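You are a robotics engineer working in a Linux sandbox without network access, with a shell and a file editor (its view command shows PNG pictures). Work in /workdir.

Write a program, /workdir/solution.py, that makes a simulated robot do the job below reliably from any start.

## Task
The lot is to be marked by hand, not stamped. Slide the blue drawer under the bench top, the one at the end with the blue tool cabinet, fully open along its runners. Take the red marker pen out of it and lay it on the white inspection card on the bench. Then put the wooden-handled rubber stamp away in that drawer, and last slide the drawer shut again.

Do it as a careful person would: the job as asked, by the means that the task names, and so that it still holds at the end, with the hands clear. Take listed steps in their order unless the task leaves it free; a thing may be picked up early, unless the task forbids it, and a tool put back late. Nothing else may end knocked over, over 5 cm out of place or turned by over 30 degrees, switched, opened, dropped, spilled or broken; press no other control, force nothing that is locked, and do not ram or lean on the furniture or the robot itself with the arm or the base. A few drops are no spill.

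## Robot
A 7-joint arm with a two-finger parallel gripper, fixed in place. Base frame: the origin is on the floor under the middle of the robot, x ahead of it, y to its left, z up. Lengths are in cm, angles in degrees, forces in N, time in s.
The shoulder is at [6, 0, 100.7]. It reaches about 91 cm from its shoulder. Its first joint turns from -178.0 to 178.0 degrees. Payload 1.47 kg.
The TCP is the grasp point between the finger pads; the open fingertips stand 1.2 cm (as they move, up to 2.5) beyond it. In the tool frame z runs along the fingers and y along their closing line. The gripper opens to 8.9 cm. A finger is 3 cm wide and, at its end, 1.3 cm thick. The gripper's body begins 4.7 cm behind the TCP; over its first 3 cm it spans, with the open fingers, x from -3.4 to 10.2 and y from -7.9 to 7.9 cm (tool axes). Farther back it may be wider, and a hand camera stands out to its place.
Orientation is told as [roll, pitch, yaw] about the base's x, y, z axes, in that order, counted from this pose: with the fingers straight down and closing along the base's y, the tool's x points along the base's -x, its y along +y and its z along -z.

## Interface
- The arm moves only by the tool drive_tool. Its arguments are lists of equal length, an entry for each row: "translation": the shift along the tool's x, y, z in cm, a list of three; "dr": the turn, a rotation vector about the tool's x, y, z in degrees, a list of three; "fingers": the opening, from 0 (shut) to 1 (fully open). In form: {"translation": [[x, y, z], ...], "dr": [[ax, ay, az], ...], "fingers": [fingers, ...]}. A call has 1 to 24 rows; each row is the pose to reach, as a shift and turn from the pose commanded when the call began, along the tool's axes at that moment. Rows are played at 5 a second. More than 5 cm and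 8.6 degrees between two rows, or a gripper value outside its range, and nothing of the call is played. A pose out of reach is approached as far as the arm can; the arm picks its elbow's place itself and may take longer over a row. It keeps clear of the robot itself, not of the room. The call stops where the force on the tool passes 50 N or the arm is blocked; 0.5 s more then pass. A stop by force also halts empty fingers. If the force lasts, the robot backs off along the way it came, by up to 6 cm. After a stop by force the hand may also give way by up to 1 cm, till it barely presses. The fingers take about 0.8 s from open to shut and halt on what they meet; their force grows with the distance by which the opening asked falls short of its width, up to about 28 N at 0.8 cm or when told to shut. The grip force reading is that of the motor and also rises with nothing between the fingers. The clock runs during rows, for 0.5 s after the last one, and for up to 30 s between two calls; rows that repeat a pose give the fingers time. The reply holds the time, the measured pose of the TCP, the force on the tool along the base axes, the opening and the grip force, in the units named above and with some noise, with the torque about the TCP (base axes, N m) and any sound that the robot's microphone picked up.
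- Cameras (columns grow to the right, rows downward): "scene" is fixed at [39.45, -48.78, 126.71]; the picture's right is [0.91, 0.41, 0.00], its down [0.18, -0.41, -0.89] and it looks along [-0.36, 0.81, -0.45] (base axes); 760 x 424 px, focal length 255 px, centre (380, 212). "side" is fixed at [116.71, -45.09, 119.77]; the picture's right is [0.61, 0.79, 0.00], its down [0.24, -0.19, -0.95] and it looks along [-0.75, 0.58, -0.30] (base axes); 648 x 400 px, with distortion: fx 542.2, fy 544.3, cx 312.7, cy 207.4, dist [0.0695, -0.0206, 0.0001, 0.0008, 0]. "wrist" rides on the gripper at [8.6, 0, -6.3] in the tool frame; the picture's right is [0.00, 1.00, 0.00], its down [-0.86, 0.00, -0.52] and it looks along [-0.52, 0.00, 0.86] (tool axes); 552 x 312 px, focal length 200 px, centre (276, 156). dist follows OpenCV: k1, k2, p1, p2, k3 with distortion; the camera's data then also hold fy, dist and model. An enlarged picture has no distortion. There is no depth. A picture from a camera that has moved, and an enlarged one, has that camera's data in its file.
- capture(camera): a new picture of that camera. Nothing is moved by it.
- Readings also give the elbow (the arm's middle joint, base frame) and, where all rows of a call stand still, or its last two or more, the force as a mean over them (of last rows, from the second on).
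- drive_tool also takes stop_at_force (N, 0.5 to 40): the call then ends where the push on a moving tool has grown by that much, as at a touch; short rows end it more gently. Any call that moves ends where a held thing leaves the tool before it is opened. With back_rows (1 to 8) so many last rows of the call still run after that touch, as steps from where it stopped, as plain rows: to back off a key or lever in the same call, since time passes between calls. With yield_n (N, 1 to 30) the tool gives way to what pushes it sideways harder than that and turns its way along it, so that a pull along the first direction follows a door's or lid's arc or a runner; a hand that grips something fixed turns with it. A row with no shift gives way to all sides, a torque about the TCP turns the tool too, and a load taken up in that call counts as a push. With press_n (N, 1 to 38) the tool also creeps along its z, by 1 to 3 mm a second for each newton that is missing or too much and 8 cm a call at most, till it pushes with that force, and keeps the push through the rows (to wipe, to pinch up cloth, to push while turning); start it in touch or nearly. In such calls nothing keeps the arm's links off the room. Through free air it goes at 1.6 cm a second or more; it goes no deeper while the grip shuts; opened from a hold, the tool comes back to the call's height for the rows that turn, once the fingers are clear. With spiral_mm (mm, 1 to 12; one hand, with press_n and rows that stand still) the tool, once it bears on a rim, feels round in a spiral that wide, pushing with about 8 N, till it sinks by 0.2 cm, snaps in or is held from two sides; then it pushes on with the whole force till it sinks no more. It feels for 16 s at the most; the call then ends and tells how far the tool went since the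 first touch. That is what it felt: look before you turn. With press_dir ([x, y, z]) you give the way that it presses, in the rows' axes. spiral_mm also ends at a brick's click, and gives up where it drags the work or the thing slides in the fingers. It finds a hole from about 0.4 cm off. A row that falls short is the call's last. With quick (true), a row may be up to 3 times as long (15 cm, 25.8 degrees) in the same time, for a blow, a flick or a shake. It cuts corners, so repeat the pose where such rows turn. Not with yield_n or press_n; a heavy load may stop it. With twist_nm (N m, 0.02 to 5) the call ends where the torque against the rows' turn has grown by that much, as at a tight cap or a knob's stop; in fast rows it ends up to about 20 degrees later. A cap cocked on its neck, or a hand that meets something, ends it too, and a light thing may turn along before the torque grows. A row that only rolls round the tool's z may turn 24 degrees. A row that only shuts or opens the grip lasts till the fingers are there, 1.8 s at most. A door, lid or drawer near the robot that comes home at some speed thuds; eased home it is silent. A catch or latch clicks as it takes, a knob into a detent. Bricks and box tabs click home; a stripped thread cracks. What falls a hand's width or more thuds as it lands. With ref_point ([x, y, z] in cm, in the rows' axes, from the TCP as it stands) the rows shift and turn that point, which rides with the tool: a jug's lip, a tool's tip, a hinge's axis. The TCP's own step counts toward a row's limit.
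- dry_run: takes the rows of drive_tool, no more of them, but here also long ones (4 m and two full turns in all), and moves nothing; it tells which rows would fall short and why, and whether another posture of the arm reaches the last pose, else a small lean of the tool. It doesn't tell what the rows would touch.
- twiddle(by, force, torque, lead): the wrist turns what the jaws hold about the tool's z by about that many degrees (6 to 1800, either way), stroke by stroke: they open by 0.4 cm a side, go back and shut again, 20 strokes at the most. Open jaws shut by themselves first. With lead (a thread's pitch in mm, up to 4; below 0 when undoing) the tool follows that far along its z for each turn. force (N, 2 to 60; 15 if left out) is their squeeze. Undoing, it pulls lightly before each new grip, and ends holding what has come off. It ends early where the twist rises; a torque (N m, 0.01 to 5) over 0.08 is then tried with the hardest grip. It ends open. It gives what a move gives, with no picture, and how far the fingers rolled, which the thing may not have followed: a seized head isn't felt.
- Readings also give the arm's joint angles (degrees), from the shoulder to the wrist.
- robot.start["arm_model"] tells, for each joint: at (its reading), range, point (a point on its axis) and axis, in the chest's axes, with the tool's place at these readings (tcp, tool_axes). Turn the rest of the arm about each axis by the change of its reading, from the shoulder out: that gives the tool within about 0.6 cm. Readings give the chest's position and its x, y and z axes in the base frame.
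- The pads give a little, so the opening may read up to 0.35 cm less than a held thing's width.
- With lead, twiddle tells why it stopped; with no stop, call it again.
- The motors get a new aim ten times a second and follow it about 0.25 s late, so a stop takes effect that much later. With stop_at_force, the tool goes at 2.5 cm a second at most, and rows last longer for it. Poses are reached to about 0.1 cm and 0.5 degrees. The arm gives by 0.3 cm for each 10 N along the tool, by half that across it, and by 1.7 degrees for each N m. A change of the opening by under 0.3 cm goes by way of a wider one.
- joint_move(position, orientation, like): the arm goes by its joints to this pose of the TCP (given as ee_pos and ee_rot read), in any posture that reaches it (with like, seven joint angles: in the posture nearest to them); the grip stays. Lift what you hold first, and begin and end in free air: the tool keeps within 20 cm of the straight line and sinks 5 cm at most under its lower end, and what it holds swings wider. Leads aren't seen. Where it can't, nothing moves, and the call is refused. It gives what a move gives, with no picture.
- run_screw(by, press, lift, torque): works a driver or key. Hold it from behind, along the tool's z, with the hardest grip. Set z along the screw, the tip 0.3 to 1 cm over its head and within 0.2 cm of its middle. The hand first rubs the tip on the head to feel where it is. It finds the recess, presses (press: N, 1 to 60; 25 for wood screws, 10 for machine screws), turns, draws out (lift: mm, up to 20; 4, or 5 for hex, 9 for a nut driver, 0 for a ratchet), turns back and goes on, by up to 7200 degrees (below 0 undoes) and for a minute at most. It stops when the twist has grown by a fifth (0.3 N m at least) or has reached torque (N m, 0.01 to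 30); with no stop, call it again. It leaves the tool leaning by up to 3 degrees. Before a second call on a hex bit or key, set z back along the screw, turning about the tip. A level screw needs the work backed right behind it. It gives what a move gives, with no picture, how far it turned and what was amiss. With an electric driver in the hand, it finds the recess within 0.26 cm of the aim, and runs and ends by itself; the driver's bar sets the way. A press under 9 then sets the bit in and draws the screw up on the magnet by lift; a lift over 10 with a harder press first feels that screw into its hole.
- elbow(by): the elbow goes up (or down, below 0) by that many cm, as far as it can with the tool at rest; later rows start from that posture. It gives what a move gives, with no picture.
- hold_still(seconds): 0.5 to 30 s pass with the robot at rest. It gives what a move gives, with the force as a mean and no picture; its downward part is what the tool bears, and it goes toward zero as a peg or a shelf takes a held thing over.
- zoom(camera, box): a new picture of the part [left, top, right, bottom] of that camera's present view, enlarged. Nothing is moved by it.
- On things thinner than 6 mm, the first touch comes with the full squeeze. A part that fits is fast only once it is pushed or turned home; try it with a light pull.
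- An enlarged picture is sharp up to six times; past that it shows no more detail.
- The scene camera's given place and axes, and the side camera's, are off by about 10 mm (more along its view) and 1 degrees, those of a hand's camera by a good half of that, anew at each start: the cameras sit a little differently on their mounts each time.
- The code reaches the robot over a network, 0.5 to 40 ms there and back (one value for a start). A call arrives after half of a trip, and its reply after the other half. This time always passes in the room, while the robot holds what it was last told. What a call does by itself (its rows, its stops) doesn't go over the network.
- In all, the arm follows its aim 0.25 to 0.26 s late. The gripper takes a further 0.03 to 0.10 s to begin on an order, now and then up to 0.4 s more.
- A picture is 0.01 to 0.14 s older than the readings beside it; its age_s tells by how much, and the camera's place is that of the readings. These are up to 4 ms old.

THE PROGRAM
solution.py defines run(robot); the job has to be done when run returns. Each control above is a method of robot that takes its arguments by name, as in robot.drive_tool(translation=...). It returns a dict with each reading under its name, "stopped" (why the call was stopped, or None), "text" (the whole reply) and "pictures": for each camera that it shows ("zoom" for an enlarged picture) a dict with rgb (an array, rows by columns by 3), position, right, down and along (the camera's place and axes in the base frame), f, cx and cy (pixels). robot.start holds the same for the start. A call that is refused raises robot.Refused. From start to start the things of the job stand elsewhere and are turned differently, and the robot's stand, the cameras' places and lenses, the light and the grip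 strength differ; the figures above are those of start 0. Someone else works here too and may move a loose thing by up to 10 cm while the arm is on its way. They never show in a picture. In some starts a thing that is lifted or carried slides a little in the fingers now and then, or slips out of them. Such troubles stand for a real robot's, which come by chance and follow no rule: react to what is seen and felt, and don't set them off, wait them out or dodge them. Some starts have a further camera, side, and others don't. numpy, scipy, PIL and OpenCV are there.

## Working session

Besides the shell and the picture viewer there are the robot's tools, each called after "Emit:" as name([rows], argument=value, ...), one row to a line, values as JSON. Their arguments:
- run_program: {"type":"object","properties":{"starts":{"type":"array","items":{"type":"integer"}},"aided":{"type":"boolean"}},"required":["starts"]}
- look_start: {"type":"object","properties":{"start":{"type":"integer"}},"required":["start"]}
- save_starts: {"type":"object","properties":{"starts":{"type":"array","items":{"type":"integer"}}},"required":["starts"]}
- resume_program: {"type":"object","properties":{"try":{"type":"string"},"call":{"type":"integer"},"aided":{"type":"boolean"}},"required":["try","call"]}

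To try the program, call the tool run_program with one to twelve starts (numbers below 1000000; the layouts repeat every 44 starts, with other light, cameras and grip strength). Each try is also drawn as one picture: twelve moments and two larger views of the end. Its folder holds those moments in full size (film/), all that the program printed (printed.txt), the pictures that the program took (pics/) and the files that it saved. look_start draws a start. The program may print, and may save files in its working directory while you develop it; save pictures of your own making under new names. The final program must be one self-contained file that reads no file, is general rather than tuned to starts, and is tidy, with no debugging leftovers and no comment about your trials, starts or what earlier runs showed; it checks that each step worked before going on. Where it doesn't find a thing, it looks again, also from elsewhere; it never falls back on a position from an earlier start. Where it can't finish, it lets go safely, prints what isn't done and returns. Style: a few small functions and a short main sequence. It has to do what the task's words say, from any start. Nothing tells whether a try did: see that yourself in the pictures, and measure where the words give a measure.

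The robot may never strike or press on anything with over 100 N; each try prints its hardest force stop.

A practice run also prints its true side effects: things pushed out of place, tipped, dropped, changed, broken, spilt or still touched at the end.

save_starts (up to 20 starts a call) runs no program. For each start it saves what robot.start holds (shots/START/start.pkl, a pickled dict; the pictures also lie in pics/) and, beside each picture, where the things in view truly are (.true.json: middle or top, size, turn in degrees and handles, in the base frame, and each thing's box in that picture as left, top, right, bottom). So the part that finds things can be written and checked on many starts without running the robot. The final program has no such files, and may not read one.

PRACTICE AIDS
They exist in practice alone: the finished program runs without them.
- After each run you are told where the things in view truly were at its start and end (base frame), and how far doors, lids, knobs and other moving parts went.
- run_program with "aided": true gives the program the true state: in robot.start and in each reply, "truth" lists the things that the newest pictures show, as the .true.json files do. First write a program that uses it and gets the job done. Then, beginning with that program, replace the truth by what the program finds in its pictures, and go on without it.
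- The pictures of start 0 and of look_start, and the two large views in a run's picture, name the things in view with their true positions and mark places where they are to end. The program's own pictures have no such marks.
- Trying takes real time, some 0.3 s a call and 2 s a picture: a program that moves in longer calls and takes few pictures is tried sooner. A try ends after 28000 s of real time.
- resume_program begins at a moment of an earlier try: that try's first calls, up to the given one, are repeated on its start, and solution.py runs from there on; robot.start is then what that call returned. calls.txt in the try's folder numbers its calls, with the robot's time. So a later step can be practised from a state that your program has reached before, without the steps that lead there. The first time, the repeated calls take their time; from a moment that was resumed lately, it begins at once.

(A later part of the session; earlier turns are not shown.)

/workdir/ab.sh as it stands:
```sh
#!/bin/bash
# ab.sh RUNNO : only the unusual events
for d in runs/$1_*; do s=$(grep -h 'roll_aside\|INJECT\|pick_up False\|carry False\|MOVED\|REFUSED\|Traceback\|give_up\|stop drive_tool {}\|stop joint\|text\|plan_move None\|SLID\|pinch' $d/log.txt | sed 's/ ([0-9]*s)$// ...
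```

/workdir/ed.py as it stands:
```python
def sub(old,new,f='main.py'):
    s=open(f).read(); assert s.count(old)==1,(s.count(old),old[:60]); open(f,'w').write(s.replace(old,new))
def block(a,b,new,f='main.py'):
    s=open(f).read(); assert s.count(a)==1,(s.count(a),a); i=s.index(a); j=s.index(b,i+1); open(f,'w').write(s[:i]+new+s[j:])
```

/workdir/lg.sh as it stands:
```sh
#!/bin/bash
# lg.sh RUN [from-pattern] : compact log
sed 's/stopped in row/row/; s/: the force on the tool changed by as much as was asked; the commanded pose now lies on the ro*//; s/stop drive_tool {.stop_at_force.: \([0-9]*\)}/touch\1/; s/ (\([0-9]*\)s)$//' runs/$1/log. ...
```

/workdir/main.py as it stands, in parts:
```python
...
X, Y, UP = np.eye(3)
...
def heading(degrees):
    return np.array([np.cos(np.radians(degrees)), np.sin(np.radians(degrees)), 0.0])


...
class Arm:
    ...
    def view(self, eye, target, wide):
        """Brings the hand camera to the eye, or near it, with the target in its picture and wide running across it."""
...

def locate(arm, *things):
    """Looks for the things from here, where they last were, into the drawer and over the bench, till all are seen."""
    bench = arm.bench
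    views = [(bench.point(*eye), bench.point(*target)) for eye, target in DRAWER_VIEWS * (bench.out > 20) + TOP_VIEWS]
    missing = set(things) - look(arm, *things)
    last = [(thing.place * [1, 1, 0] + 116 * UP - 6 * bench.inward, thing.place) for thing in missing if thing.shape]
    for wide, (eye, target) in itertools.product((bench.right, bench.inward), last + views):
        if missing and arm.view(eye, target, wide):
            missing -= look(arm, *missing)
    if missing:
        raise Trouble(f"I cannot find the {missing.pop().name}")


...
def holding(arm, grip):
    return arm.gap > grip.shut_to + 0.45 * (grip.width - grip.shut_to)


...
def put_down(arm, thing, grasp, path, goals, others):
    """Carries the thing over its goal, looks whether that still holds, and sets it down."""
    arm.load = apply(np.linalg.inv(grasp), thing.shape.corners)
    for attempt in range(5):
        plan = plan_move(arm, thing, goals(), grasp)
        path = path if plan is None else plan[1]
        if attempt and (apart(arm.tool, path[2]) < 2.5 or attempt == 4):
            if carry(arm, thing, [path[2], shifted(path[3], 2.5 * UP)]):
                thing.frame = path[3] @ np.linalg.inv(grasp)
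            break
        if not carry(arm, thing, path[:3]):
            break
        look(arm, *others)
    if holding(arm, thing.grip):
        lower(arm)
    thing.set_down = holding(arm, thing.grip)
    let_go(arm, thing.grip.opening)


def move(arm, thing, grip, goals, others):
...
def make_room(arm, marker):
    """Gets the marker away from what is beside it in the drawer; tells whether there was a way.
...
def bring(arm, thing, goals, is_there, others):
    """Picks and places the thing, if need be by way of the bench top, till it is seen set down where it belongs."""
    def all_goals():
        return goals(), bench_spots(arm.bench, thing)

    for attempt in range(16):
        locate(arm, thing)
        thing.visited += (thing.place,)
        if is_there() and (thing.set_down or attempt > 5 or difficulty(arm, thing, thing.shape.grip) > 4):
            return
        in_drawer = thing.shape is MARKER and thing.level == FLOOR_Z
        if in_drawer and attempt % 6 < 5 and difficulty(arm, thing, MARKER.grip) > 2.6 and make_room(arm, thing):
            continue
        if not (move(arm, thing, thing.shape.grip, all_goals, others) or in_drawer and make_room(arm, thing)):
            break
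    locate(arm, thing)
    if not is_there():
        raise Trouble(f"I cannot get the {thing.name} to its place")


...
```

```bash
cd /workdir && ./lg.sh 040_start215 '^  114 plan' | sed 's/  */ /g' | cut -c1-130 | sed -n 1,22p; echo -----; ./lg.sh 040_start83 '^  110 plan' | sed 's/  */ /g' | cut -c1-130 | grep -v "card f" | sed -n '1,20p'; echo ...;  ./lg.sh 040_start83 '^  205 plan' | sed 's/  */ /g' | cut -c1-130 | sed -n '1,30p'
```

```text
 114 plan_move marker grasp [-3.2 -0. 2.6] tilt 58 -> [ 0.9 9.2 85.1] carry z 94
 124 see#17 marker f200 0.00 
 125 pick_up False gap 2.94
 125 see#18 marker f200 0.00 
 130 see#19 marker f200 0.98 [-35.9 23. 85. ] yaw -120 err [ 0.09 -0.12] -0 tilt 0
 130 see#20 card f200 0.00 
 134 see#21 card f200 0.99 [ 0.9 9.1 85. ] yaw 136 err [-0.02 -0.2 ] 0 tilt 0
 134 plan_move marker grasp [-3.2 -0. 2.6] tilt 58 -> [ 0.9 9.1 85.1] carry z 94
 144 see#22 marker f200 0.00 
 146 pick_up False gap 2.94
 146 see#23 marker f200 0.00 
 149 see#24 marker f200 0.98 [-35.9 23. 85. ] yaw -120 err [ 0.05 -0.11] -0 tilt 0
 149 see#25 card f200 0.00 
 154 see#26 card f200 1.00 [ 0.9 9.2 85. ] yaw -43 err [-0.09 -0.09] 0 tilt 0
 154 plan_move marker grasp [-1.3 -0.4 3.2] tilt 49 -> [ 0.9 9.2 85.1] carry z 94
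 166 see#27 marker f200 1.02 [-36. 23.1 85. ] yaw -119 err [ 0.05 -0.05] 1 tilt 0
 172 touch2 row 7 [0.6, 0.0, 1.5] 2.94
 174 shut gap 1.67 [0.1, -0.2, -0.2] z 88.13
 175 pick_up True gap 1.67
 175 plan_move marker held grasp [-1.3 -0.4 3.2] tilt 49 -> [ 0.9 9.2 85.1] carry z 94
 182 carry True gap 1.67 at [ 1.4 10.4 97.2]
 182 see#28 card f200 0.21 [32.6 17.3 85. ] yaw -89 err [31.61 8.03] -45 tilt 0
-----
 110 plan_move marker grasp [-1.3 -0. 2.8] tilt 48 -> [ 0.8 9.3 85.1] carry z 94
 122 see#16 marker f200 0.98 [-35.8 22.9 85. ] yaw -120 err [0.3 0.1] 0 tilt 0
 128 touch2 row 6 [-0.3, 0.4, 0.4] 3.09
 129 shut gap 1.69 [0.4, 0.1, 0.4] z 87.80
 131 pick_up True gap 1.69
 131 plan_move marker held grasp [-1.3 -0. 2.8] tilt 48 -> [ 0.8 9.3 85.1] carry z 94
 132 carry False gap 0.00 at [-34.2 23.5 96.7]
 136 see#17 marker f200 1.00 [-35. 22.6 85. ] yaw -120 err [0.24 0.16] -0 tilt 0
 143 plan_move marker grasp [-3.2 -0. 2.6] tilt 58 -> [ 0.7 9.3 85.1] carry z 94
 154 see#20 marker f200 0.00 
 155 pick_up False gap 3.01
 155 see#21 marker f200 0.00 
 159 see#22 marker f200 1.01 [-35. 22.6 85. ] yaw -120 err [0.22 0.19] -0 tilt 0
 163 plan_move marker grasp [ 2.6 -0. 2.9] tilt 38 -> [ 0.9 9.3 85.1] carry z 94
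 173 see#25 marker f200 1.05 [-35. 22.6 85. ] yaw -120 err [0.26 0.15] -0 tilt 0
 178 touch2 row 7 [0.4, 0.3, 1.5] 3.01
 180 shut gap 2.0 [-0.2, -0.5, -0.3] z 87.93
 182 pick_up True gap 2.00
 182 plan_move marker held grasp [2.6 0. 2.9] tilt 38 -> [ 0.9 9.3 85.1] carry z 94
 188 carry True gap 2.00 at [-1.5 8. 96.6]
...
 205 plan_move stamp grasp [0.4 0.1 7.1] tilt 25 -> [ 1.1 -16.2 69.4] carry z 89
 218 see#35 stamp f200 0.61 [-28.2 12.4 85. ] yaw -177 err [0.08 0.12] -4 tilt 0
 218 see#36 stamp f523 0.96 [-28.1 12.4 85. ] yaw -173 err [0.12 0.14] 0 tilt 0
 227 shut gap 3.04 [-0.6, 0.3, 0.2] z 91.81
 228 pick_up True gap 3.04
 228 plan_move stamp held grasp [0.4 0.1 7.1] tilt 25 -> [ 1.1 -16.2 69.4] carry z 89
 237 carry True gap 3.04 at [ 0.7 -16.2 96. ]
 237 plan_move stamp held grasp [0.4 0.1 7.1] tilt 25 -> [ 1.1 -16.2 69.4] carry z 89
 242 carry True gap 3.04 at [ 0.7 -16.2 78.9]
 242 touch3 row 13 [-0.8, -0.7, -1.0] 3.04
 250 see#37 stamp f200 0.59 [ 1. -15.9 69.4] yaw -30 err [0.17 0.06] -0 tilt 0
 250 see#38 stamp f676 1.08 [ 1. -15.9 69.4] yaw -34 err [0.19 0.05] -4 tilt 0
 250 see#39 marker f200 0.55 [ 0.8 4. 85. ] yaw 123 err [-0.08 -5.2 ] 90 tilt 0
 250 see#40 card f200 0.00 
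 257 see#41 card f200 0.90 [ 0.9 9.3 85. ] yaw -44 err [0.2 0.24] 0 tilt 0
 257 plan_move None
 257 see#42 marker f200 0.92 [ 1.1 9.4 85. ] yaw -147 err [0.27 0.2 ] 0 tilt 0
 257 see#43 card f200 0.90 [ 1. 9.3 85. ] yaw 136 err [0.22 0.26] 0 tilt 0
 257 handle_grasp out 38.0 reach 0.0 tilt 42 j [-19. 64. 1. 51. 39. 83. -30.]
 270 shut gap 1.19 [-0.1, 0.1, 0.1] z 75.43
 281 touch10 row 24 [0.2, -0.8, -0.2] 1.19
 281 text heard: thud
 289 slide_drawer done
 292 sight_handle err [0.05 0.2 0. ] dir 0.05
```

```bash
cd /workdir && python3 - <<'E'
from ed import *
sub('''def locate(arm, *things):
''','''def overhead(bench, thing):
    """The view down on the place where the thing was last seen."""
    return thing.place * [1, 1, 0] + 116 * UP - 6 * bench.inward, thing.place


def locate(arm, *things):
''')
sub('''    last = [(thing.place * [1, 1, 0] + 116 * UP - 6 * bench.inward, thing.place) for thing in missing if thing.shape]
''','''    last = [overhead(bench, thing) for thing in missing if thing.shape]
''')
sub('''or in_drawer and make_room(arm, thing)):
            break
''','''or in_drawer and make_room(arm, thing)):
            arm.view(*overhead(arm.bench, thing), heading(45 * attempt))
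''')
E
awk 'length>120' main.py; cat main.py harness.py > solution.py; python3 -c "import solution"; sed -n '/^def bring/,/^def lay_marker/p' main.py
```

```text
def bring(arm, thing, goals, is_there, others):
    """Picks and places the thing, if need be by way of the bench top, till it is seen set down where it belongs."""
    def all_goals():
        return goals(), bench_spots(arm.bench, thing)

    for attempt in range(16):
        locate(arm, thing)
        thing.visited += (thing.place,)
        if is_there() and (thing.set_down or attempt > 5 or difficulty(arm, thing, thing.shape.grip) > 4):
            return
        in_drawer = thing.shape is MARKER and thing.level == FLOOR_Z
        if in_drawer and attempt % 6 < 5 and difficulty(arm, thing, MARKER.grip) > 2.6 and make_room(arm, thing):
            continue
        if not (move(arm, thing, thing.shape.grip, all_goals, others) or in_drawer and make_room(arm, thing)):
            arm.view(*overhead(arm.bench, thing), heading(45 * attempt))
    locate(arm, thing)
    if not is_there():
        raise Trouble(f"I cannot get the {thing.name} to its place")


def lay_marker(arm, marker, card, stamp):
```

Emit:
run_program(starts=[236,237,238,239,240,241,242,243,244,245,246,247], aided=true)

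```text
start 236: the program ran to its end; ended at 258 s after 138 calls; force stops 0; side effects: none; picture: runs/041_start236/film.png
truly, at the start (base frame, cm): right bench drawer middle [80.3, 6.7, 72.6], slid to 0.0 (shut 0.0, open 38.0); inspection card middle [90.7, -16.4, 85.1], turned 75.0 degrees; rubber stamp middle [46.8, 26.5, 88.9], turned 174.0 degrees
truly, at the end (base frame, cm): right bench drawer middle [80.3, 6.7, 72.6], slid to 0.0 (shut 0.0, open 38.0); marker pen middle [90.8, -16.2, 86.1], turned -179.0 degrees; inspection card middle [90.7, -16.5, 85.1], turned 75.0 degrees; rubber stamp middle [80.4, 8.9, 73.3], turned 118.0 degrees
truly, parts that move: right bench drawer slides from 0 (shut) to 380 (open) mm: 0 at the start, 0 to 380 on the way, 0 at the end
The job is done.

start 237: the program ran to its end; ended at 193 s after 101 calls; force stops 0; side effects: none; picture: runs/041_start237/film.png
truly, at the start (base frame, cm): right bench drawer middle [91.6, -23.7, 72.6], slid to 0.0 (shut 0.0, open 38.0); inspection card middle [74.5, -32.6, 85.1], turned 44.0 degrees; rubber stamp middle [90.9, -4.7, 88.9], turned 145.0 degrees
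truly, at the end (base frame, cm): right bench drawer middle [91.6, -23.7, 72.6], slid to 0.0 (shut 0.0, open 38.0); marker pen middle [74.4, -32.9, 86.1], turned -44.0 degrees; inspection card middle [74.5, -32.6, 85.1], turned 44.0 degrees; rubber stamp middle [92.1, -22.2, 73.3], turned -170.0 degrees
truly, parts that move: right bench drawer slides from 0 (shut) to 380 (open) mm: 0 at the start, 0 to 380 on the way, 0 at the end
The job is done.

start 238: the program ran to its end; ended at 265 s after 145 calls; force stops 0; side effects: none; picture: runs/041_start238/film.png
truly, at the start (base frame, cm): right bench drawer middle [94.4, -0.3, 72.6], slid to 0.0 (shut 0.0, open 38.0); inspection card middle [73.0, 3.9, 85.1], turned 9.0 degrees; rubber stamp middle [86.8, 11.2, 88.9], turned 50.0 degrees
truly, at the end (base frame, cm): right bench drawer middle [94.4, -0.3, 72.6], slid to 0.0 (shut 0.0, open 38.0); marker pen middle [73.0, 3.9, 86.1], turned 8.0 degrees; inspection card middle [73.1, 4.0, 85.1], turned 8.0 degrees; rubber stamp middle [92.7, 0.1, 73.3], turned 62.0 degrees; masking tape middle [99.7, -12.0, 70.6], turned -45.0 degrees; pen middle [82.7, 4.9, 69.9], turned -53.0 degrees
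truly, parts that move: right bench drawer slides from 0 (shut) to 380 (open) mm: 0 at the start, 0 to 380 on the way, 0 at the end; parts scale tare button slides from 0 (shut) to 2 (open) mm: -0 at the start, -0 to -0 on the way, -0 at the end
The job is done.

start 239: the program ran to its end; ended at 235 s after 125 calls; force stops 0; side effects: none; picture: runs/041_start239/film.png
truly, at the start (base frame, cm): right bench drawer middle [61.5, -62.0, 72.6], slid to 0.0 (shut 0.0, open 38.0); inspection card middle [61.0, -60.5, 85.1], turned -171.0 degrees; rubber stamp middle [60.1, -24.5, 88.9], turned -159.0 degrees
truly, at the end (base frame, cm): right bench drawer middle [61.5, -62.0, 72.6], slid to 0.0 (shut 0.0, open 38.0); marker pen middle [61.3, -60.6, 86.1], turned -21.0 degrees; inspection card middle [61.0, -60.5, 85.1], turned -171.0 degrees; rubber stamp middle [60.6, -60.7, 73.3], turned 180.0 degrees; masking tape middle [57.0, -74.0, 70.6], turned -90.0 degrees; pen middle [63.4, -50.0, 69.9], turned -98.0 degrees
truly, parts that move: right bench drawer slides from 0 (shut) to 380 (open) mm: 0 at the start, 0 to 380 on the way, 0 at the end; parts scale tare button slides from 0 (shut) to 2 (open) mm: -0 at the start, -0 to -0 on the way, -0 at the end
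The job is done.

start 240: the program ran to its end; ended at 185 s after 94 calls; force stops 0; side effects: none; picture: runs/041_start240/film.png
truly, at the start (base frame, cm): right bench drawer middle [87.3, -0.4, 72.6], slid to 0.0 (shut 0.0, open 38.0); inspection card middle [84.6, -14.0, 85.1], turned 82.0 degrees; rubber stamp middle [95.0, 0.1, 88.9], turned -32.0 degrees
truly, at the end (base frame, cm): right bench drawer middle [87.3, -0.4, 72.6], slid to 0.0 (shut 0.0, open 38.0); marker pen middle [84.6, -14.5, 86.1], turned 9.0 degrees; inspection card middle [84.6, -14.0, 85.1], turned 82.0 degrees; rubber stamp middle [89.3, 0.2, 73.3], turned -40.0 degrees; masking tape middle [92.6, -12.0, 70.6], turned -45.0 degrees
truly, parts that move: right bench drawer slides from 0 (shut) to 380 (open) mm: 0 at the start, 0 to 380 on the way, 0 at the end
The job is done.

start 241: the program ran to its end; ended at 201 s after 103 calls; force stops 0; side effects: none; picture: runs/041_start241/film.png
truly, at the start (base frame, cm): right bench drawer middle [57.0, 61.5, 72.6], slid to 0.0 (shut 0.0, open 38.0); inspection card middle [43.9, 74.2, 85.1], turned 114.0 degrees; rubber stamp middle [42.9, 49.2, 88.9], turned -34.0 degrees
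truly, at the end (base frame, cm): right bench drawer middle [57.0, 61.5, 72.6], slid to 0.0 (shut 0.0, open 38.0); marker pen middle [43.8, 73.7, 86.1], turned -96.0 degrees; inspection card middle [43.9, 74.2, 85.1], turned 114.0 degrees; rubber stamp middle [55.8, 58.2, 73.3], turned -50.0 degrees; masking tape middle [69.0, 57.0, 70.6], turned 0.0 degrees
truly, parts that move: right bench drawer slides from 0 (shut) to 380 (open) mm: 0 at the start, 0 to 380 on the way, 0 at the end; parts scale tare button slides from 0 (shut) to 2 (open) mm: -0 at the start, -0 to -0 on the way, -0 at the end
The job is done.

start 242: the program ran to its end; ended at 226 s after 112 calls; force stops 0; side effects: none; picture: runs/041_start242/film.png
truly, at the start (base frame, cm): right bench drawer middle [80.3, 6.7, 72.6], slid to 0.0 (shut 0.0, open 38.0); inspection card middle [85.8, -2.7, 85.1], turned 66.0 degrees; rubber stamp middle [50.2, 14.9, 88.9], turned -77.0 degrees
truly, at the end (base frame, cm): right bench drawer middle [80.3, 6.7, 72.6], slid to 0.0 (shut 0.0, open 38.0); marker pen middle [86.5, -2.4, 86.1], turned 22.0 degrees; inspection card middle [85.8, -2.6, 85.1], turned 66.0 degrees; rubber stamp middle [82.3, 7.3, 73.3], turned -57.0 degrees; pen middle [72.5, 10.9, 69.9], turned -53.0 degrees
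truly, parts that move: right bench drawer slides from 0 (shut) to 380 (open) mm: 0 at the start, 0 to 380 on the way, 0 at the end
The job is done.

start 243: the program ran to its end; ended at 183 s after 93 calls; force stops 0; side effects: none; picture: runs/041_start243/film.png
truly, at the start (base frame, cm): right bench drawer middle [62.0, 61.5, 72.6], slid to 0.0 (shut 0.0, open 38.0); inspection card middle [60.0, 48.6, 85.1], turned 166.0 degrees; rubber stamp middle [47.5, 54.5, 88.9], turned 10.0 degrees
truly, at the end (base frame, cm): right bench drawer middle [62.0, 61.5, 72.6], slid to -0.0 (shut 0.0, open 38.0); marker pen middle [60.2, 48.9, 86.1], turned 31.0 degrees; inspection card middle [59.9, 48.7, 85.1], turned 166.0 degrees; rubber stamp middle [47.9, 63.7, 73.3], turned -11.0 degrees; pen middle [59.7, 59.0, 69.9], turned -8.0 degrees
truly, parts that move: right bench drawer slides from 0 (shut) to 380 (open) mm: 0 at the start, 0 to 380 on the way, -0 at the end
The job is done.

start 244: the program ran to its end; ended at 192 s after 97 calls; force stops 0; side effects: none; picture: runs/041_start244/film.png
truly, at the start (base frame, cm): right bench drawer middle [87.3, 13.8, 72.6], slid to 0.0 (shut 0.0, open 38.0); inspection card middle [92.4, -8.9, 85.1], turned -153.0 degrees; rubber stamp middle [76.0, 28.5, 88.9], turned -29.0 degrees
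truly, at the end (base frame, cm): right bench drawer middle [87.3, 13.8, 72.6], slid to 0.0 (shut 0.0, open 38.0); marker pen middle [92.2, -8.9, 86.1], turned 177.0 degrees; inspection card middle [92.4, -9.0, 85.1], turned -153.0 degrees; rubber stamp middle [89.6, 14.2, 73.3], turned -30.0 degrees; masking tape middle [92.6, 2.2, 70.6], turned -45.0 degrees; pen middle [79.0, 22.4, 69.9], turned -53.0 degrees
truly, parts that move: right bench drawer slides from 0 (shut) to 380 (open) mm: 0 at the start, 0 to 380 on the way, 0 at the end
The job is done.

start 245: the program ran to its end; ended at 234 s after 118 calls; force stops 0; side effects: none; picture: runs/041_start245/film.png
truly, at the start (base frame, cm): right bench drawer middle [57.0, 56.5, 72.6], slid to 0.0 (shut 0.0, open 38.0); inspection card middle [45.5, 43.8, 85.1], turned -50.0 degrees; rubber stamp middle [27.8, 45.5, 88.9], turned -2.0 degrees
truly, at the end (base frame, cm): right bench drawer middle [57.0, 56.5, 72.6], slid to 0.0 (shut 0.0, open 38.0); marker pen middle [45.6, 43.6, 86.1], turned -49.0 degrees; inspection card middle [45.5, 43.8, 85.1], turned -50.0 degrees; rubber stamp middle [45.5, 51.0, 73.3], turned -1.0 degrees; pen middle [45.0, 58.2, 69.9], turned -8.0 degrees
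truly, parts that move: right bench drawer slides from 0 (shut) to 380 (open) mm: 0 at the start, 0 to 380 on the way, 0 at the end; parts scale tare button slides from 0 (shut) to 2 (open) mm: -0 at the start, -0 to -0 on the way, -0 at the end
The job is done.

start 246: the program ran to its end; ended at 224 s after 113 calls; force stops 0; side effects: none; picture: runs/041_start246/film.png
truly, at the start (base frame, cm): right bench drawer middle [87.3, -7.4, 72.6], slid to 0.0 (shut 0.0, open 38.0); inspection card middle [85.2, 9.4, 85.1], turned 78.0 degrees; rubber stamp middle [61.7, 12.2, 88.9], turned -81.0 degrees
truly, at the end (base frame, cm): right bench drawer middle [87.3, -7.4, 72.6], slid to 0.0 (shut 0.0, open 38.0); marker pen middle [85.4, 9.2, 86.1], turned 19.0 degrees; inspection card middle [85.2, 9.4, 85.1], turned 78.0 degrees; rubber stamp middle [83.8, -1.7, 73.3], turned -67.0 degrees; pen middle [75.0, -2.8, 69.9], turned -53.0 degrees; masking tape middle [92.6, -19.1, 70.6], turned -45.0 degrees
truly, parts that move: right bench drawer slides from 0 (shut) to 380 (open) mm: 0 at the start, 0 to 380 on the way, 0 at the end
The job is done.

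start 247: the program ran to its end; ended at 250 s after 130 calls; force stops 0; side effects: none; picture: runs/041_start247/film.png
truly, at the start (base frame, cm): right bench drawer middle [87.3, -0.3, 72.6], slid to 0.0 (shut 0.0, open 38.0); inspection card middle [84.5, 0.4, 85.1], turned -162.0 degrees; rubber stamp middle [90.2, 26.3, 88.9], turned -75.0 degrees
truly, at the end (base frame, cm): right bench drawer middle [87.3, -0.3, 72.6], slid to 0.0 (shut 0.0, open 38.0); marker pen middle [84.3, 0.4, 86.1], turned 17.0 degrees; inspection card middle [84.6, 0.4, 85.1], turned -162.0 degrees; rubber stamp middle [87.5, 1.7, 73.3], turned -43.0 degrees; masking tape middle [92.6, -12.0, 70.6], turned -45.0 degrees; pen middle [79.1, 4.4, 69.9], turned -53.0 degrees
truly, parts that move: right bench drawer slides from 0 (shut) to 380 (open) mm: 0 at the start, 0 to 380 on the way, 0 at the end
The job is done.
```

```bash
cd /workdir && ./ab.sh 041
```

```text
start236: 132 SLID marker [ 0.8 -0. 3.2] [-1.4 -0.1 1.2] at [ 1. 9.1 91.9]|134 LEFT|135 carry False gap 0.01 at [ 5.2 8.9 91.7]
start237: 182 thud
start238: 73 pinch 1.17|125 MOVED marker pen [6.5 2.7 0. ] 0|131 MOVED marker pen [ 0.3 -0.8 0. ] 2
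start239: 126 LEFT|129 carry False gap 0.01 at [-19. 6. 95.8]
start240: 81 SLID marker [-0.7 0.2 2. ] [-0.3 -0. 0.3] at [ 5.6 3.5 92. ]
start241: 
start242: 94 LEFT|97 carry False gap 0.01 at [ -2.6 -25.6 85.6]
start243: 170 thud
start244: 
start245: 68 pinch 1.54|220 thud
start246: 55 pinch 1.76|210 thud
start247: 54 pinch 1.83|111 MOVED marker pen [-4.9 1.3 0. ] 0|119 LEFT|121 carry False gap 0.00 at [ -8.6 -14.7 85.6]|237 thud
```

```bash
cd /workdir && python3 - <<'E'
from ed import *
sub('''    thing.set_down = holding(arm, thing.grip)
''','''    thing.set_down = holding(arm, thing.grip)
    if not thing.set_down:
        print(f"The {thing.name} slipped out of the fingers; I look for it again.")
''')
E
cp main.py main_v8.py; cp main.py solution.py; python3 -c "import solution"; awk 'length>120' solution.py | wc -l; python3 - <<'E'
import ast,re
s=open('/workdir/solution.py').read(); t=ast.parse(s)
names=[n.name for n in ast.walk(t) if isinstance(n,(ast.FunctionDef,ast.ClassDef))]+[x.id for n in t.body if isinstance(n,ast.Assign) for y in n.targets for x in ast.walk(y) if isinstance(x,ast.Name)]
print('unused:',[n for n in names if len(re.findall(r'\b'+n+r'\b',s))<2])
E
```

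```text
0
unused: []
```

Emit:
run_program(starts=[248,249,250,251,252,253,254,255,256,257,258,259])

```text
start 248: the program ran to its end; ended at 230 s after 119 calls; force stops 0; side effects: none; picture: runs/042_start248/film.png
truly, at the start (base frame, cm): right bench drawer middle [66.5, -57.0, 72.6], slid to 0.0 (shut 0.0, open 38.0); inspection card middle [55.3, -44.2, 85.1], turned 106.0 degrees; rubber stamp middle [71.0, -41.4, 88.9], turned 153.0 degrees
truly, at the end (base frame, cm): right bench drawer middle [66.5, -57.0, 72.6], slid to 0.0 (shut 0.0, open 38.0); marker pen middle [55.3, -44.4, 86.1], turned -72.0 degrees; inspection card middle [55.3, -44.2, 85.1], turned 106.0 degrees; rubber stamp middle [65.8, -55.3, 73.3], turned 150.0 degrees; pen middle [60.5, -45.0, 69.9], turned -98.0 degrees; masking tape middle [62.0, -69.0, 70.6], turned -90.0 degrees
truly, parts that move: right bench drawer slides from 0 (shut) to 380 (open) mm: 0 at the start, 0 to 380 on the way, 0 at the end; parts scale tare button slides from 0 (shut) to 2 (open) mm: -0 at the start, -0 to -0 on the way, -0 at the end
The job is done.

start 249: the program ran to its end; ended at 264 s after 141 calls; force stops 0; side effects: none; picture: runs/042_start249/film.png
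truly, at the start (base frame, cm): right bench drawer middle [91.5, 8.0, 72.6], slid to 0.0 (shut 0.0, open 38.0); inspection card middle [78.6, -10.5, 85.1], turned 11.0 degrees; rubber stamp middle [90.4, 18.8, 88.9], turned -98.0 degrees
truly, at the end (base frame, cm): right bench drawer middle [91.5, 8.0, 72.6], slid to 0.0 (shut 0.0, open 38.0); marker pen middle [78.8, -10.9, 86.0], turned 8.0 degrees; inspection card middle [78.6, -10.5, 85.1], turned 11.0 degrees; rubber stamp middle [93.3, 6.9, 73.3], turned -61.0 degrees
truly, parts that move: right bench drawer slides from 0 (shut) to 380 (open) mm: 0 at the start, 0 to 380 on the way, 0 at the end
The marker slipped out of the fingers; I look for it again.
The marker slipped out of the fingers; I look for it again.
The job is done.

start 250: the program ran to its end; ended at 195 s after 101 calls; force stops 0; side effects: none; picture: runs/042_start250/film.png
truly, at the start (base frame, cm): right bench drawer middle [52.0, 61.5, 72.6], slid to 0.0 (shut 0.0, open 38.0); inspection card middle [57.8, 59.8, 85.1], turned 126.0 degrees; rubber stamp middle [40.6, 49.0, 88.9], turned 5.0 degrees
truly, at the end (base frame, cm): right bench drawer middle [52.0, 61.5, 72.6], slid to 0.0 (shut 0.0, open 38.0); marker pen middle [58.2, 59.8, 86.1], turned 66.0 degrees; inspection card middle [57.8, 59.8, 85.1], turned 126.0 degrees; rubber stamp middle [43.1, 55.8, 73.3], turned 5.0 degrees; masking tape middle [64.0, 57.0, 70.6], turned 0.0 degrees; pen middle [40.0, 63.6, 69.9], turned -8.0 degrees
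truly, parts that move: right bench drawer slides from 0 (shut) to 380 (open) mm: 0 at the start, 0 to 380 on the way, 0 at the end; parts scale tare button slides from 0 (shut) to 2 (open) mm: -0 at the start, -0 to -0 on the way, -0 at the end
The job is done.

start 251: the program ran to its end; ended at 179 s after 92 calls; force stops 0; side effects: none; picture: runs/042_start251/film.png
truly, at the start (base frame, cm): right bench drawer middle [80.3, -0.4, 72.6], slid to 0.0 (shut 0.0, open 38.0); inspection card middle [76.9, -0.6, 85.1], turned 111.0 degrees; rubber stamp middle [84.6, 24.2, 88.9], turned 6.0 degrees
truly, at the end (base frame, cm): right bench drawer middle [80.3, -0.4, 72.6], slid to -0.0 (shut 0.0, open 38.0); marker pen middle [76.9, -0.2, 86.1], turned 127.0 degrees; inspection card middle [76.9, -0.6, 85.1], turned 111.0 degrees; rubber stamp middle [78.9, 0.2, 73.3], turned 2.0 degrees; masking tape middle [85.6, -12.0, 70.6], turned -45.0 degrees
truly, parts that move: right bench drawer slides from 0 (shut) to 380 (open) mm: 0 at the start, 0 to 380 on the way, -0 at the end
The job is done.

start 252: the program ran to its end; ended at 201 s after 105 calls; force stops 0; side effects: none; picture: runs/042_start252/film.png
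truly, at the start (base frame, cm): right bench drawer middle [0.4, 80.3, 72.6], slid to 0.0 (shut 0.0, open 38.0); inspection card middle [13.0, 75.9, 85.1], turned 41.0 degrees; rubber stamp middle [-17.2, 50.3, 88.9], turned 128.0 degrees
truly, at the end (base frame, cm): right bench drawer middle [0.4, 80.3, 72.6], slid to 0.0 (shut 0.0, open 38.0); marker pen middle [12.9, 76.3, 86.2], turned 58.0 degrees; inspection card middle [12.9, 75.9, 85.1], turned 41.0 degrees; rubber stamp middle [-0.1, 79.0, 73.3], turned 115.0 degrees; pen middle [-8.3, 72.0, 69.9], turned 37.0 degrees
truly, parts that move: right bench drawer slides from 0 (shut) to 380 (open) mm: 0 at the start, 0 to 380 on the way, 0 at the end; parts scale tare button slides from 0 (shut) to 2 (open) mm: -0 at the start, -0 to -0 on the way, -0 at the end
The job is done.

start 253: the program ran to its end; ended at 202 s after 109 calls; force stops 0; side effects: none; picture: runs/042_start253/film.png
truly, at the start (base frame, cm): right bench drawer middle [76.5, 43.0, 72.6], slid to 0.0 (shut 0.0, open 38.0); inspection card middle [66.4, 21.6, 85.1], turned -167.0 degrees; rubber stamp middle [68.2, 58.7, 88.9], turned 60.0 degrees
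truly, at the end (base frame, cm): right bench drawer middle [76.5, 43.0, 72.6], slid to 0.01 (shut 0.0, open 38.0); marker pen middle [66.6, 21.5, 86.1], turned 14.0 degrees; inspection card middle [66.4, 21.6, 85.1], turned -167.0 degrees; rubber stamp middle [73.4, 44.5, 73.3], turned 108.0 degrees; pen middle [77.7, 55.0, 69.9], turned -98.0 degrees
truly, parts that move: right bench drawer slides from 0 (shut) to 380 (open) mm: 0 at the start, 0 to 380 on the way, 0.1 at the end
The job is done.

start 254: the program ran to its end; ended at 239 s after 122 calls; force stops 0; side effects: none; picture: runs/042_start254/film.png
truly, at the start (base frame, cm): right bench drawer middle [57.0, 56.5, 72.6], slid to 0.0 (shut 0.0, open 38.0); inspection card middle [80.1, 42.5, 85.1], turned -22.0 degrees; rubber stamp middle [16.4, 58.6, 88.9], turned 154.0 degrees
truly, at the end (base frame, cm): right bench drawer middle [57.0, 56.5, 72.6], slid to 0.0 (shut 0.0, open 38.0); marker pen middle [79.9, 42.7, 86.1], turned -157.0 degrees; inspection card middle [80.1, 42.5, 85.1], turned -22.0 degrees; rubber stamp middle [43.0, 53.1, 73.3], turned 97.0 degrees; pen middle [53.3, 54.0, 69.9], turned -8.0 degrees
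truly, parts that move: right bench drawer slides from 0 (shut) to 380 (open) mm: 0 at the start, 0 to 380 on the way, 0 at the end; parts scale tare button slides from 0 (shut) to 2 (open) mm: -0 at the start, -0 to -0 on the way, -0 at the end
The job is done.

start 255: the program ran to its end; ended at 182 s after 96 calls; force stops 0; side effects: none; picture: runs/042_start255/film.png
truly, at the start (base frame, cm): right bench drawer middle [66.5, -57.0, 72.6], slid to 0.0 (shut 0.0, open 38.0); inspection card middle [54.9, -62.6, 85.1], turned -120.0 degrees; rubber stamp middle [72.3, -53.9, 88.9], turned 116.0 degrees
truly, at the end (base frame, cm): right bench drawer middle [66.5, -57.0, 72.6], slid to 0.0 (shut 0.0, open 38.0); marker pen middle [54.6, -62.9, 86.1], turned -76.0 degrees; inspection card middle [54.9, -62.6, 85.1], turned -121.0 degrees; rubber stamp middle [67.9, -57.7, 73.3], turned 65.0 degrees; masking tape middle [62.0, -69.0, 70.6], turned -90.0 degrees; pen middle [64.0, -53.1, 69.9], turned -98.0 degrees
truly, parts that move: right bench drawer slides from 0 (shut) to 380 (open) mm: 0 at the start, 0 to 380 on the way, 0 at the end; parts scale tare button slides from 0 (shut) to 2 (open) mm: -0 at the start, -0 to -0 on the way, -0 at the end
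The job is done.

start 256: the program ran to its end; ended at 193 s after 96 calls; force stops 0; side effects: none; picture: runs/042_start256/film.png
truly, at the start (base frame, cm): right bench drawer middle [80.3, 6.7, 72.6], slid to 0.0 (shut 0.0, open 38.0); inspection card middle [84.1, 21.6, 85.1], turned 38.0 degrees; rubber stamp middle [59.7, 38.6, 88.9], turned -74.0 degrees
truly, at the end (base frame, cm): right bench drawer middle [80.3, 6.7, 72.6], slid to -0.0 (shut 0.0, open 38.0); marker pen middle [84.1, 21.8, 86.1], turned -156.0 degrees; inspection card middle [84.1, 21.6, 85.1], turned 38.0 degrees; rubber stamp middle [70.1, 12.5, 73.3], turned -48.0 degrees
truly, parts that move: right bench drawer slides from 0 (shut) to 380 (open) mm: 0 at the start, 0 to 380 on the way, -0 at the end; parts scale tare button slides from 0 (shut) to 2 (open) mm: -0 at the start, -0 to -0 on the way, -0 at the end
The job is done.

start 257: the program ran to its end; ended at 195 s after 98 calls; force stops 0; side effects: none; picture: runs/042_start257/film.png
truly, at the start (base frame, cm): right bench drawer middle [56.5, -57.0, 72.6], slid to 0.0 (shut 0.0, open 38.0); inspection card middle [51.4, -66.2, 85.1], turned -40.0 degrees; rubber stamp middle [71.4, -39.1, 88.9], turned 167.0 degrees
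truly, at the end (base frame, cm): right bench drawer middle [56.5, -57.0, 72.6], slid to -0.0 (shut 0.0, open 38.0); marker pen middle [51.4, -66.3, 86.1], turned -70.0 degrees; inspection card middle [51.4, -66.2, 85.1], turned -40.0 degrees; rubber stamp middle [55.8, -58.1, 73.3], turned 173.0 degrees; masking tape middle [52.0, -69.0, 70.6], turned -90.0 degrees; pen middle [57.2, -45.0, 69.9], turned -98.0 degrees
truly, parts that move: right bench drawer slides from 0 (shut) to 380 (open) mm: 0 at the start, 0 to 380 on the way, -0 at the end; parts scale tare button slides from 0 (shut) to 2 (open) mm: -0 at the start, -0 to -0 on the way, -0 at the end
The job is done.

start 258: the program ran to its end; ended at 298 s after 155 calls; force stops 0; side effects: none; picture: runs/042_start258/film.png
truly, at the start (base frame, cm): right bench drawer middle [80.3, -0.3, 72.6], slid to 0.0 (shut 0.0, open 38.0); inspection card middle [83.9, -16.3, 85.1], turned -120.0 degrees; rubber stamp middle [56.6, 18.3, 88.9], turned 126.0 degrees
truly, at the end (base frame, cm): right bench drawer middle [80.3, -0.3, 72.6], slid to 0.0 (shut 0.0, open 38.0); marker pen middle [84.1, -16.0, 86.2], turned -164.0 degrees; inspection card middle [83.9, -16.3, 85.1], turned -120.0 degrees; rubber stamp middle [82.6, -0.4, 73.3], turned 136.0 degrees; masking tape middle [85.6, -12.0, 70.6], turned -45.0 degrees; pen middle [73.2, 3.2, 69.9], turned -53.0 degrees
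truly, parts that move: right bench drawer slides from 0 (shut) to 380 (open) mm: 0 at the start, 0 to 380 on the way, 0 at the end
The marker slipped out of the fingers; I look for it again.
The job is done.

start 259: the program ran to its end; ended at 237 s after 135 calls; force stops 0; side effects: none; picture: runs/042_start259/film.png
truly, at the start (base frame, cm): right bench drawer middle [77.0, 56.5, 72.6], slid to 0.0 (shut 0.0, open 38.0); inspection card middle [77.8, 45.6, 85.1], turned 136.0 degrees; rubber stamp middle [48.8, 48.8, 88.9], turned 7.0 degrees
truly, at the end (base frame, cm): right bench drawer middle [77.0, 56.5, 72.6], slid to 0.0 (shut 0.0, open 38.0); marker pen middle [77.9, 45.5, 86.1], turned -133.0 degrees; inspection card middle [77.8, 45.6, 85.1], turned 136.0 degrees; rubber stamp middle [78.2, 58.2, 73.3], turned -29.0 degrees
truly, parts that move: right bench drawer slides from 0 (shut) to 380 (open) mm: 0 at the start, 0 to 380 on the way, 0 at the end; parts scale tare button slides from 0 (shut) to 2 (open) mm: -0 at the start, -0 to -0 on the way, -0 at the end
The job is done.
```

Emit:
run_program(starts=[260,261,262,263,264,265,266,267,268,269,270,271])

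```text
start 260: the program ran to its end; ended at 190 s after 97 calls; force stops 0; side effects: none; picture: runs/043_start260/film.png
truly, at the start (base frame, cm): right bench drawer middle [56.5, -57.0, 72.6], slid to 0.0 (shut 0.0, open 38.0); inspection card middle [48.6, -64.9, 85.1], turned -4.0 degrees; rubber stamp middle [63.8, -20.5, 88.9], turned -51.0 degrees
truly, at the end (base frame, cm): right bench drawer middle [56.5, -57.0, 72.6], slid to 0.0 (shut 0.0, open 38.0); marker pen middle [48.4, -65.3, 86.1], turned -34.0 degrees; inspection card middle [48.6, -64.9, 85.1], turned -4.0 degrees; rubber stamp middle [53.4, -53.1, 73.3], turned -55.0 degrees
truly, parts that move: right bench drawer slides from 0 (shut) to 380 (open) mm: 0 at the start, 0 to 380 on the way, 0 at the end; parts scale tare button slides from 0 (shut) to 2 (open) mm: -0 at the start, -0 to -0 on the way, -0 at the end
The job is done.

start 261: the program ran to its end; ended at 183 s after 91 calls; force stops 0; side effects: none; picture: runs/043_start261/film.png
truly, at the start (base frame, cm): right bench drawer middle [80.3, 6.7, 72.6], slid to 0.0 (shut 0.0, open 38.0); inspection card middle [85.3, -2.8, 85.1], turned 14.0 degrees; rubber stamp middle [69.4, 26.5, 88.9], turned -172.0 degrees
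truly, at the end (base frame, cm): right bench drawer middle [80.3, 6.7, 72.6], slid to -0.0 (shut 0.0, open 38.0); marker pen middle [85.5, -2.8, 86.1], turned 13.0 degrees; inspection card middle [85.3, -2.8, 85.1], turned 14.0 degrees; rubber stamp middle [80.6, 5.4, 73.3], turned -159.0 degrees; masking tape middle [85.6, -4.9, 70.6], turned -45.0 degrees
truly, parts that move: right bench drawer slides from 0 (shut) to 380 (open) mm: 0 at the start, 0 to 380 on the way, -0 at the end; parts scale tare button slides from 0 (shut) to 2 (open) mm: -0 at the start, -0 to -0 on the way, -0 at the end
The job is done.

start 262: the program ran to its end; ended at 240 s after 127 calls; force stops 0; side effects: none; picture: runs/043_start262/film.png
truly, at the start (base frame, cm): right bench drawer middle [61.5, -52.0, 72.6], slid to 0.0 (shut 0.0, open 38.0); inspection card middle [79.6, -42.6, 85.1], turned -164.0 degrees; rubber stamp middle [50.3, -43.5, 88.9], turned -152.0 degrees
truly, at the end (base frame, cm): right bench drawer middle [61.5, -52.0, 72.6], slid to -0.0 (shut 0.0, open 38.0); marker pen middle [79.8, -42.4, 86.1], turned 169.0 degrees; inspection card middle [79.6, -42.6, 85.1], turned -164.0 degrees; rubber stamp middle [60.9, -50.6, 73.3], turned -159.0 degrees; pen middle [55.4, -40.0, 69.9], turned -98.0 degrees; masking tape middle [57.0, -64.0, 70.6], turned -90.0 degrees
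truly, parts that move: right bench drawer slides from 0 (shut) to 380 (open) mm: 0 at the start, 0 to 380 on the way, -0 at the end; parts scale tare button slides from 0 (shut) to 2 (open) mm: -0 at the start, -0 to -0 on the way, -0 at the end
The job is done.

start 263: the program ran to its end; ended at 201 s after 104 calls; force stops 0; side effects: none; picture: runs/043_start263/film.png
truly, at the start (base frame, cm): right bench drawer middle [62.0, 61.5, 72.6], slid to 0.0 (shut 0.0, open 38.0); inspection card middle [41.2, 64.7, 85.1], turned 1.0 degrees; rubber stamp middle [45.4, 50.0, 88.9], turned 73.0 degrees
truly, at the end (base frame, cm): right bench drawer middle [62.0, 61.5, 72.6], slid to 0.0 (shut 0.0, open 38.0); marker pen middle [41.4, 64.7, 86.1], turned 12.0 degrees; inspection card middle [41.2, 64.7, 85.1], turned 1.0 degrees; rubber stamp middle [60.6, 60.7, 73.3], turned 59.0 degrees; pen middle [50.0, 62.4, 69.9], turned -8.0 degrees
truly, parts that move: right bench drawer slides from 0 (shut) to 380 (open) mm: 0 at the start, 0 to 380 on the way, 0 at the end; parts scale tare button slides from 0 (shut) to 2 (open) mm: -0 at the start, -0 to -0 on the way, -0 at the end
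The job is done.

start 264: the program ran to its end; ended at 234 s after 120 calls; force stops 0; side effects: none; picture: runs/043_start264/film.png
truly, at the start (base frame, cm): right bench drawer middle [62.0, 51.5, 72.6], slid to 0.0 (shut 0.0, open 38.0); inspection card middle [41.4, 39.3, 85.1], turned -74.0 degrees; rubber stamp middle [37.0, 48.6, 88.9], turned 1.0 degrees
truly, at the end (base frame, cm): right bench drawer middle [62.0, 51.5, 72.6], slid to 0.0 (shut 0.0, open 38.0); marker pen middle [41.7, 39.1, 86.1], turned -29.0 degrees; inspection card middle [41.4, 39.3, 85.1], turned -74.0 degrees; rubber stamp middle [55.6, 53.4, 73.3], turned -6.0 degrees; pen middle [50.0, 45.9, 69.9], turned -8.0 degrees; masking tape middle [74.0, 47.0, 70.6], turned 0.0 degrees
truly, parts that move: right bench drawer slides from 0 (shut) to 380 (open) mm: 0 at the start, 0 to 380 on the way, 0 at the end; parts scale tare button slides from 0 (shut) to 2 (open) mm: -0 at the start, -0 to -0 on the way, -0 at the end
The job is done.

start 265: the program ran to its end; ended at 189 s after 95 calls; force stops 0; side effects: none; picture: runs/043_start265/film.png
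truly, at the start (base frame, cm): right bench drawer middle [94.4, 6.7, 72.6], slid to 0.0 (shut 0.0, open 38.0); inspection card middle [73.9, 10.5, 85.1], turned 179.0 degrees; rubber stamp middle [79.5, 22.7, 88.9], turned 163.0 degrees
truly, at the end (base frame, cm): right bench drawer middle [94.4, 6.7, 72.6], slid to 0.0 (shut 0.0, open 38.0); marker pen middle [74.0, 10.6, 86.1], turned -179.0 degrees; inspection card middle [73.9, 10.6, 85.1], turned 179.0 degrees; rubber stamp middle [83.7, 16.4, 73.3], turned -155.0 degrees; pen middle [90.0, 7.6, 69.9], turned -53.0 degrees
truly, parts that move: right bench drawer slides from 0 (shut) to 380 (open) mm: 0 at the start, 0 to 380 on the way, 0 at the end; parts scale tare button slides from 0 (shut) to 2 (open) mm: -0 at the start, -0 to -0 on the way, -0 at the end
The job is done.

start 266: the program ran to its end; ended at 175 s after 94 calls; force stops 0; side effects: none; picture: runs/043_start266/film.png
truly, at the start (base frame, cm): right bench drawer middle [94.4, -7.4, 72.6], slid to 0.0 (shut 0.0, open 38.0); inspection card middle [86.3, -3.2, 85.1], turned -97.0 degrees; rubber stamp middle [84.3, 22.6, 88.9], turned -3.0 degrees
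truly, at the end (base frame, cm): right bench drawer middle [94.4, -7.4, 72.6], slid to 0.0 (shut 0.0, open 38.0); marker pen middle [86.6, -3.4, 86.1], turned 23.0 degrees; inspection card middle [86.2, -3.1, 85.1], turned -97.0 degrees; rubber stamp middle [84.1, 1.9, 73.3], turned 30.0 degrees; pen middle [91.1, -7.7, 69.9], turned -53.0 degrees
truly, parts that move: right bench drawer slides from 0 (shut) to 380 (open) mm: 0 at the start, 0 to 380 on the way, 0 at the end; parts scale tare button slides from 0 (shut) to 2 (open) mm: -0 at the start, -0 to -0 on the way, -0 at the end
The job is done.

start 267: the program ran to its end; ended at 240 s after 130 calls; force stops 0; side effects: none; picture: runs/043_start267/film.png
truly, at the start (base frame, cm): right bench drawer middle [62.0, 51.5, 72.6], slid to 0.0 (shut 0.0, open 38.0); inspection card middle [60.3, 65.5, 85.1], turned 3.0 degrees; rubber stamp middle [46.1, 63.2, 88.9], turned 49.0 degrees
truly, at the end (base frame, cm): right bench drawer middle [62.0, 51.5, 72.6], slid to 0.0 (shut 0.0, open 38.0); marker pen middle [60.4, 65.6, 86.1], turned 63.0 degrees; inspection card middle [60.3, 65.5, 85.1], turned 3.0 degrees; rubber stamp middle [65.5, 53.2, 73.3], turned 59.0 degrees; masking tape middle [74.0, 47.0, 70.6], turned 0.0 degrees; pen middle [56.7, 49.0, 69.9], turned -8.0 degrees
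truly, parts that move: right bench drawer slides from 0 (shut) to 380 (open) mm: 0 at the start, 0 to 380 on the way, 0 at the end
The job is done.

start 268: the program ran to its end; ended at 221 s after 122 calls; force stops 0; side effects: none; picture: runs/043_start268/film.png
truly, at the start (base frame, cm): right bench drawer middle [61.5, -52.0, 72.6], slid to 0.0 (shut 0.0, open 38.0); inspection card middle [56.6, -65.9, 85.1], turned 126.0 degrees; rubber stamp middle [74.0, -16.6, 88.9], turned 16.0 degrees
truly, at the end (base frame, cm): right bench drawer middle [61.5, -52.0, 72.6], slid to 0.0 (shut 0.0, open 38.0); marker pen middle [56.5, -66.2, 86.1], turned -53.0 degrees; inspection card middle [56.6, -65.9, 85.1], turned 126.0 degrees; rubber stamp middle [63.2, -52.8, 73.3], turned 77.0 degrees; masking tape middle [57.0, -64.0, 70.6], turned -90.0 degrees; pen middle [59.0, -44.7, 69.9], turned -98.0 degrees
truly, parts that move: right bench drawer slides from 0 (shut) to 380 (open) mm: 0 at the start, 0 to 380 on the way, 0 at the end; parts scale tare button slides from 0 (shut) to 2 (open) mm: -0 at the start, -0 to -0 on the way, -0 at the end; spray degreaser trigger turns from 0 (shut) to 20 (open) degrees: -0 at the start, -0 to -0 on the way, -0 at the end
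The job is done.

start 269: the program ran to its end; ended at 247 s after 140 calls; force stops 0; side effects: none; picture: runs/043_start269/film.png
truly, at the start (base frame, cm): right bench drawer middle [80.3, -7.4, 72.6], slid to 0.0 (shut 0.0, open 38.0); inspection card middle [69.9, -6.8, 85.1], turned 101.0 degrees; rubber stamp middle [63.9, 4.9, 88.9], turned -118.0 degrees
truly, at the end (base frame, cm): right bench drawer middle [80.3, -7.4, 72.6], slid to -0.0 (shut 0.0, open 38.0); marker pen middle [70.0, -7.0, 86.1], turned -79.0 degrees; inspection card middle [69.9, -6.8, 85.1], turned 100.0 degrees; rubber stamp middle [66.2, -1.5, 73.3], turned -122.0 degrees; pen middle [75.4, -6.1, 69.9], turned -53.0 degrees
truly, parts that move: right bench drawer slides from 0 (shut) to 380 (open) mm: 0 at the start, 0 to 380 on the way, -0 at the end
The job is done.

start 270: the program ran to its end; ended at 180 s after 99 calls; force stops 0; side effects: none; picture: runs/043_start270/film.png
truly, at the start (base frame, cm): right bench drawer middle [80.3, -7.4, 72.6], slid to 0.0 (shut 0.0, open 38.0); inspection card middle [57.9, -2.6, 85.1], turned -144.0 degrees; rubber stamp middle [68.7, -5.8, 88.9], turned -33.0 degrees
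truly, at the end (base frame, cm): right bench drawer middle [80.3, -7.4, 72.6], slid to -0.0 (shut 0.0, open 38.0); marker pen middle [57.9, -2.8, 86.1], turned 65.0 degrees; inspection card middle [57.9, -2.6, 85.1], turned -144.0 degrees; rubber stamp middle [82.2, -7.2, 73.3], turned -20.0 degrees; masking tape middle [85.6, -19.1, 70.6], turned -45.0 degrees
truly, parts that move: right bench drawer slides from 0 (shut) to 380 (open) mm: 0 at the start, 0 to 380 on the way, -0 at the end
The job is done.

start 271: the program ran to its end; ended at 252 s after 138 calls; force stops 0; side effects: none; picture: runs/043_start271/film.png
truly, at the start (base frame, cm): right bench drawer middle [57.0, 66.5, 72.6], slid to 0.0 (shut 0.0, open 38.0); inspection card middle [66.1, 60.0, 85.1], turned 105.0 degrees; rubber stamp middle [33.3, 57.3, 88.9], turned -23.0 degrees
truly, at the end (base frame, cm): right bench drawer middle [57.0, 66.5, 72.6], slid to 0.01 (shut 0.0, open 38.0); marker pen middle [66.2, 59.8, 86.1], turned 60.0 degrees; inspection card middle [66.1, 60.0, 85.1], turned 105.0 degrees; rubber stamp middle [55.6, 63.5, 73.3], turned -32.0 degrees; masking tape middle [69.0, 62.0, 70.6], turned 0.0 degrees
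truly, parts that move: right bench drawer slides from 0 (shut) to 380 (open) mm: 0 at the start, 0 to 380 on the way, 0.1 at the end
The job is done.
```

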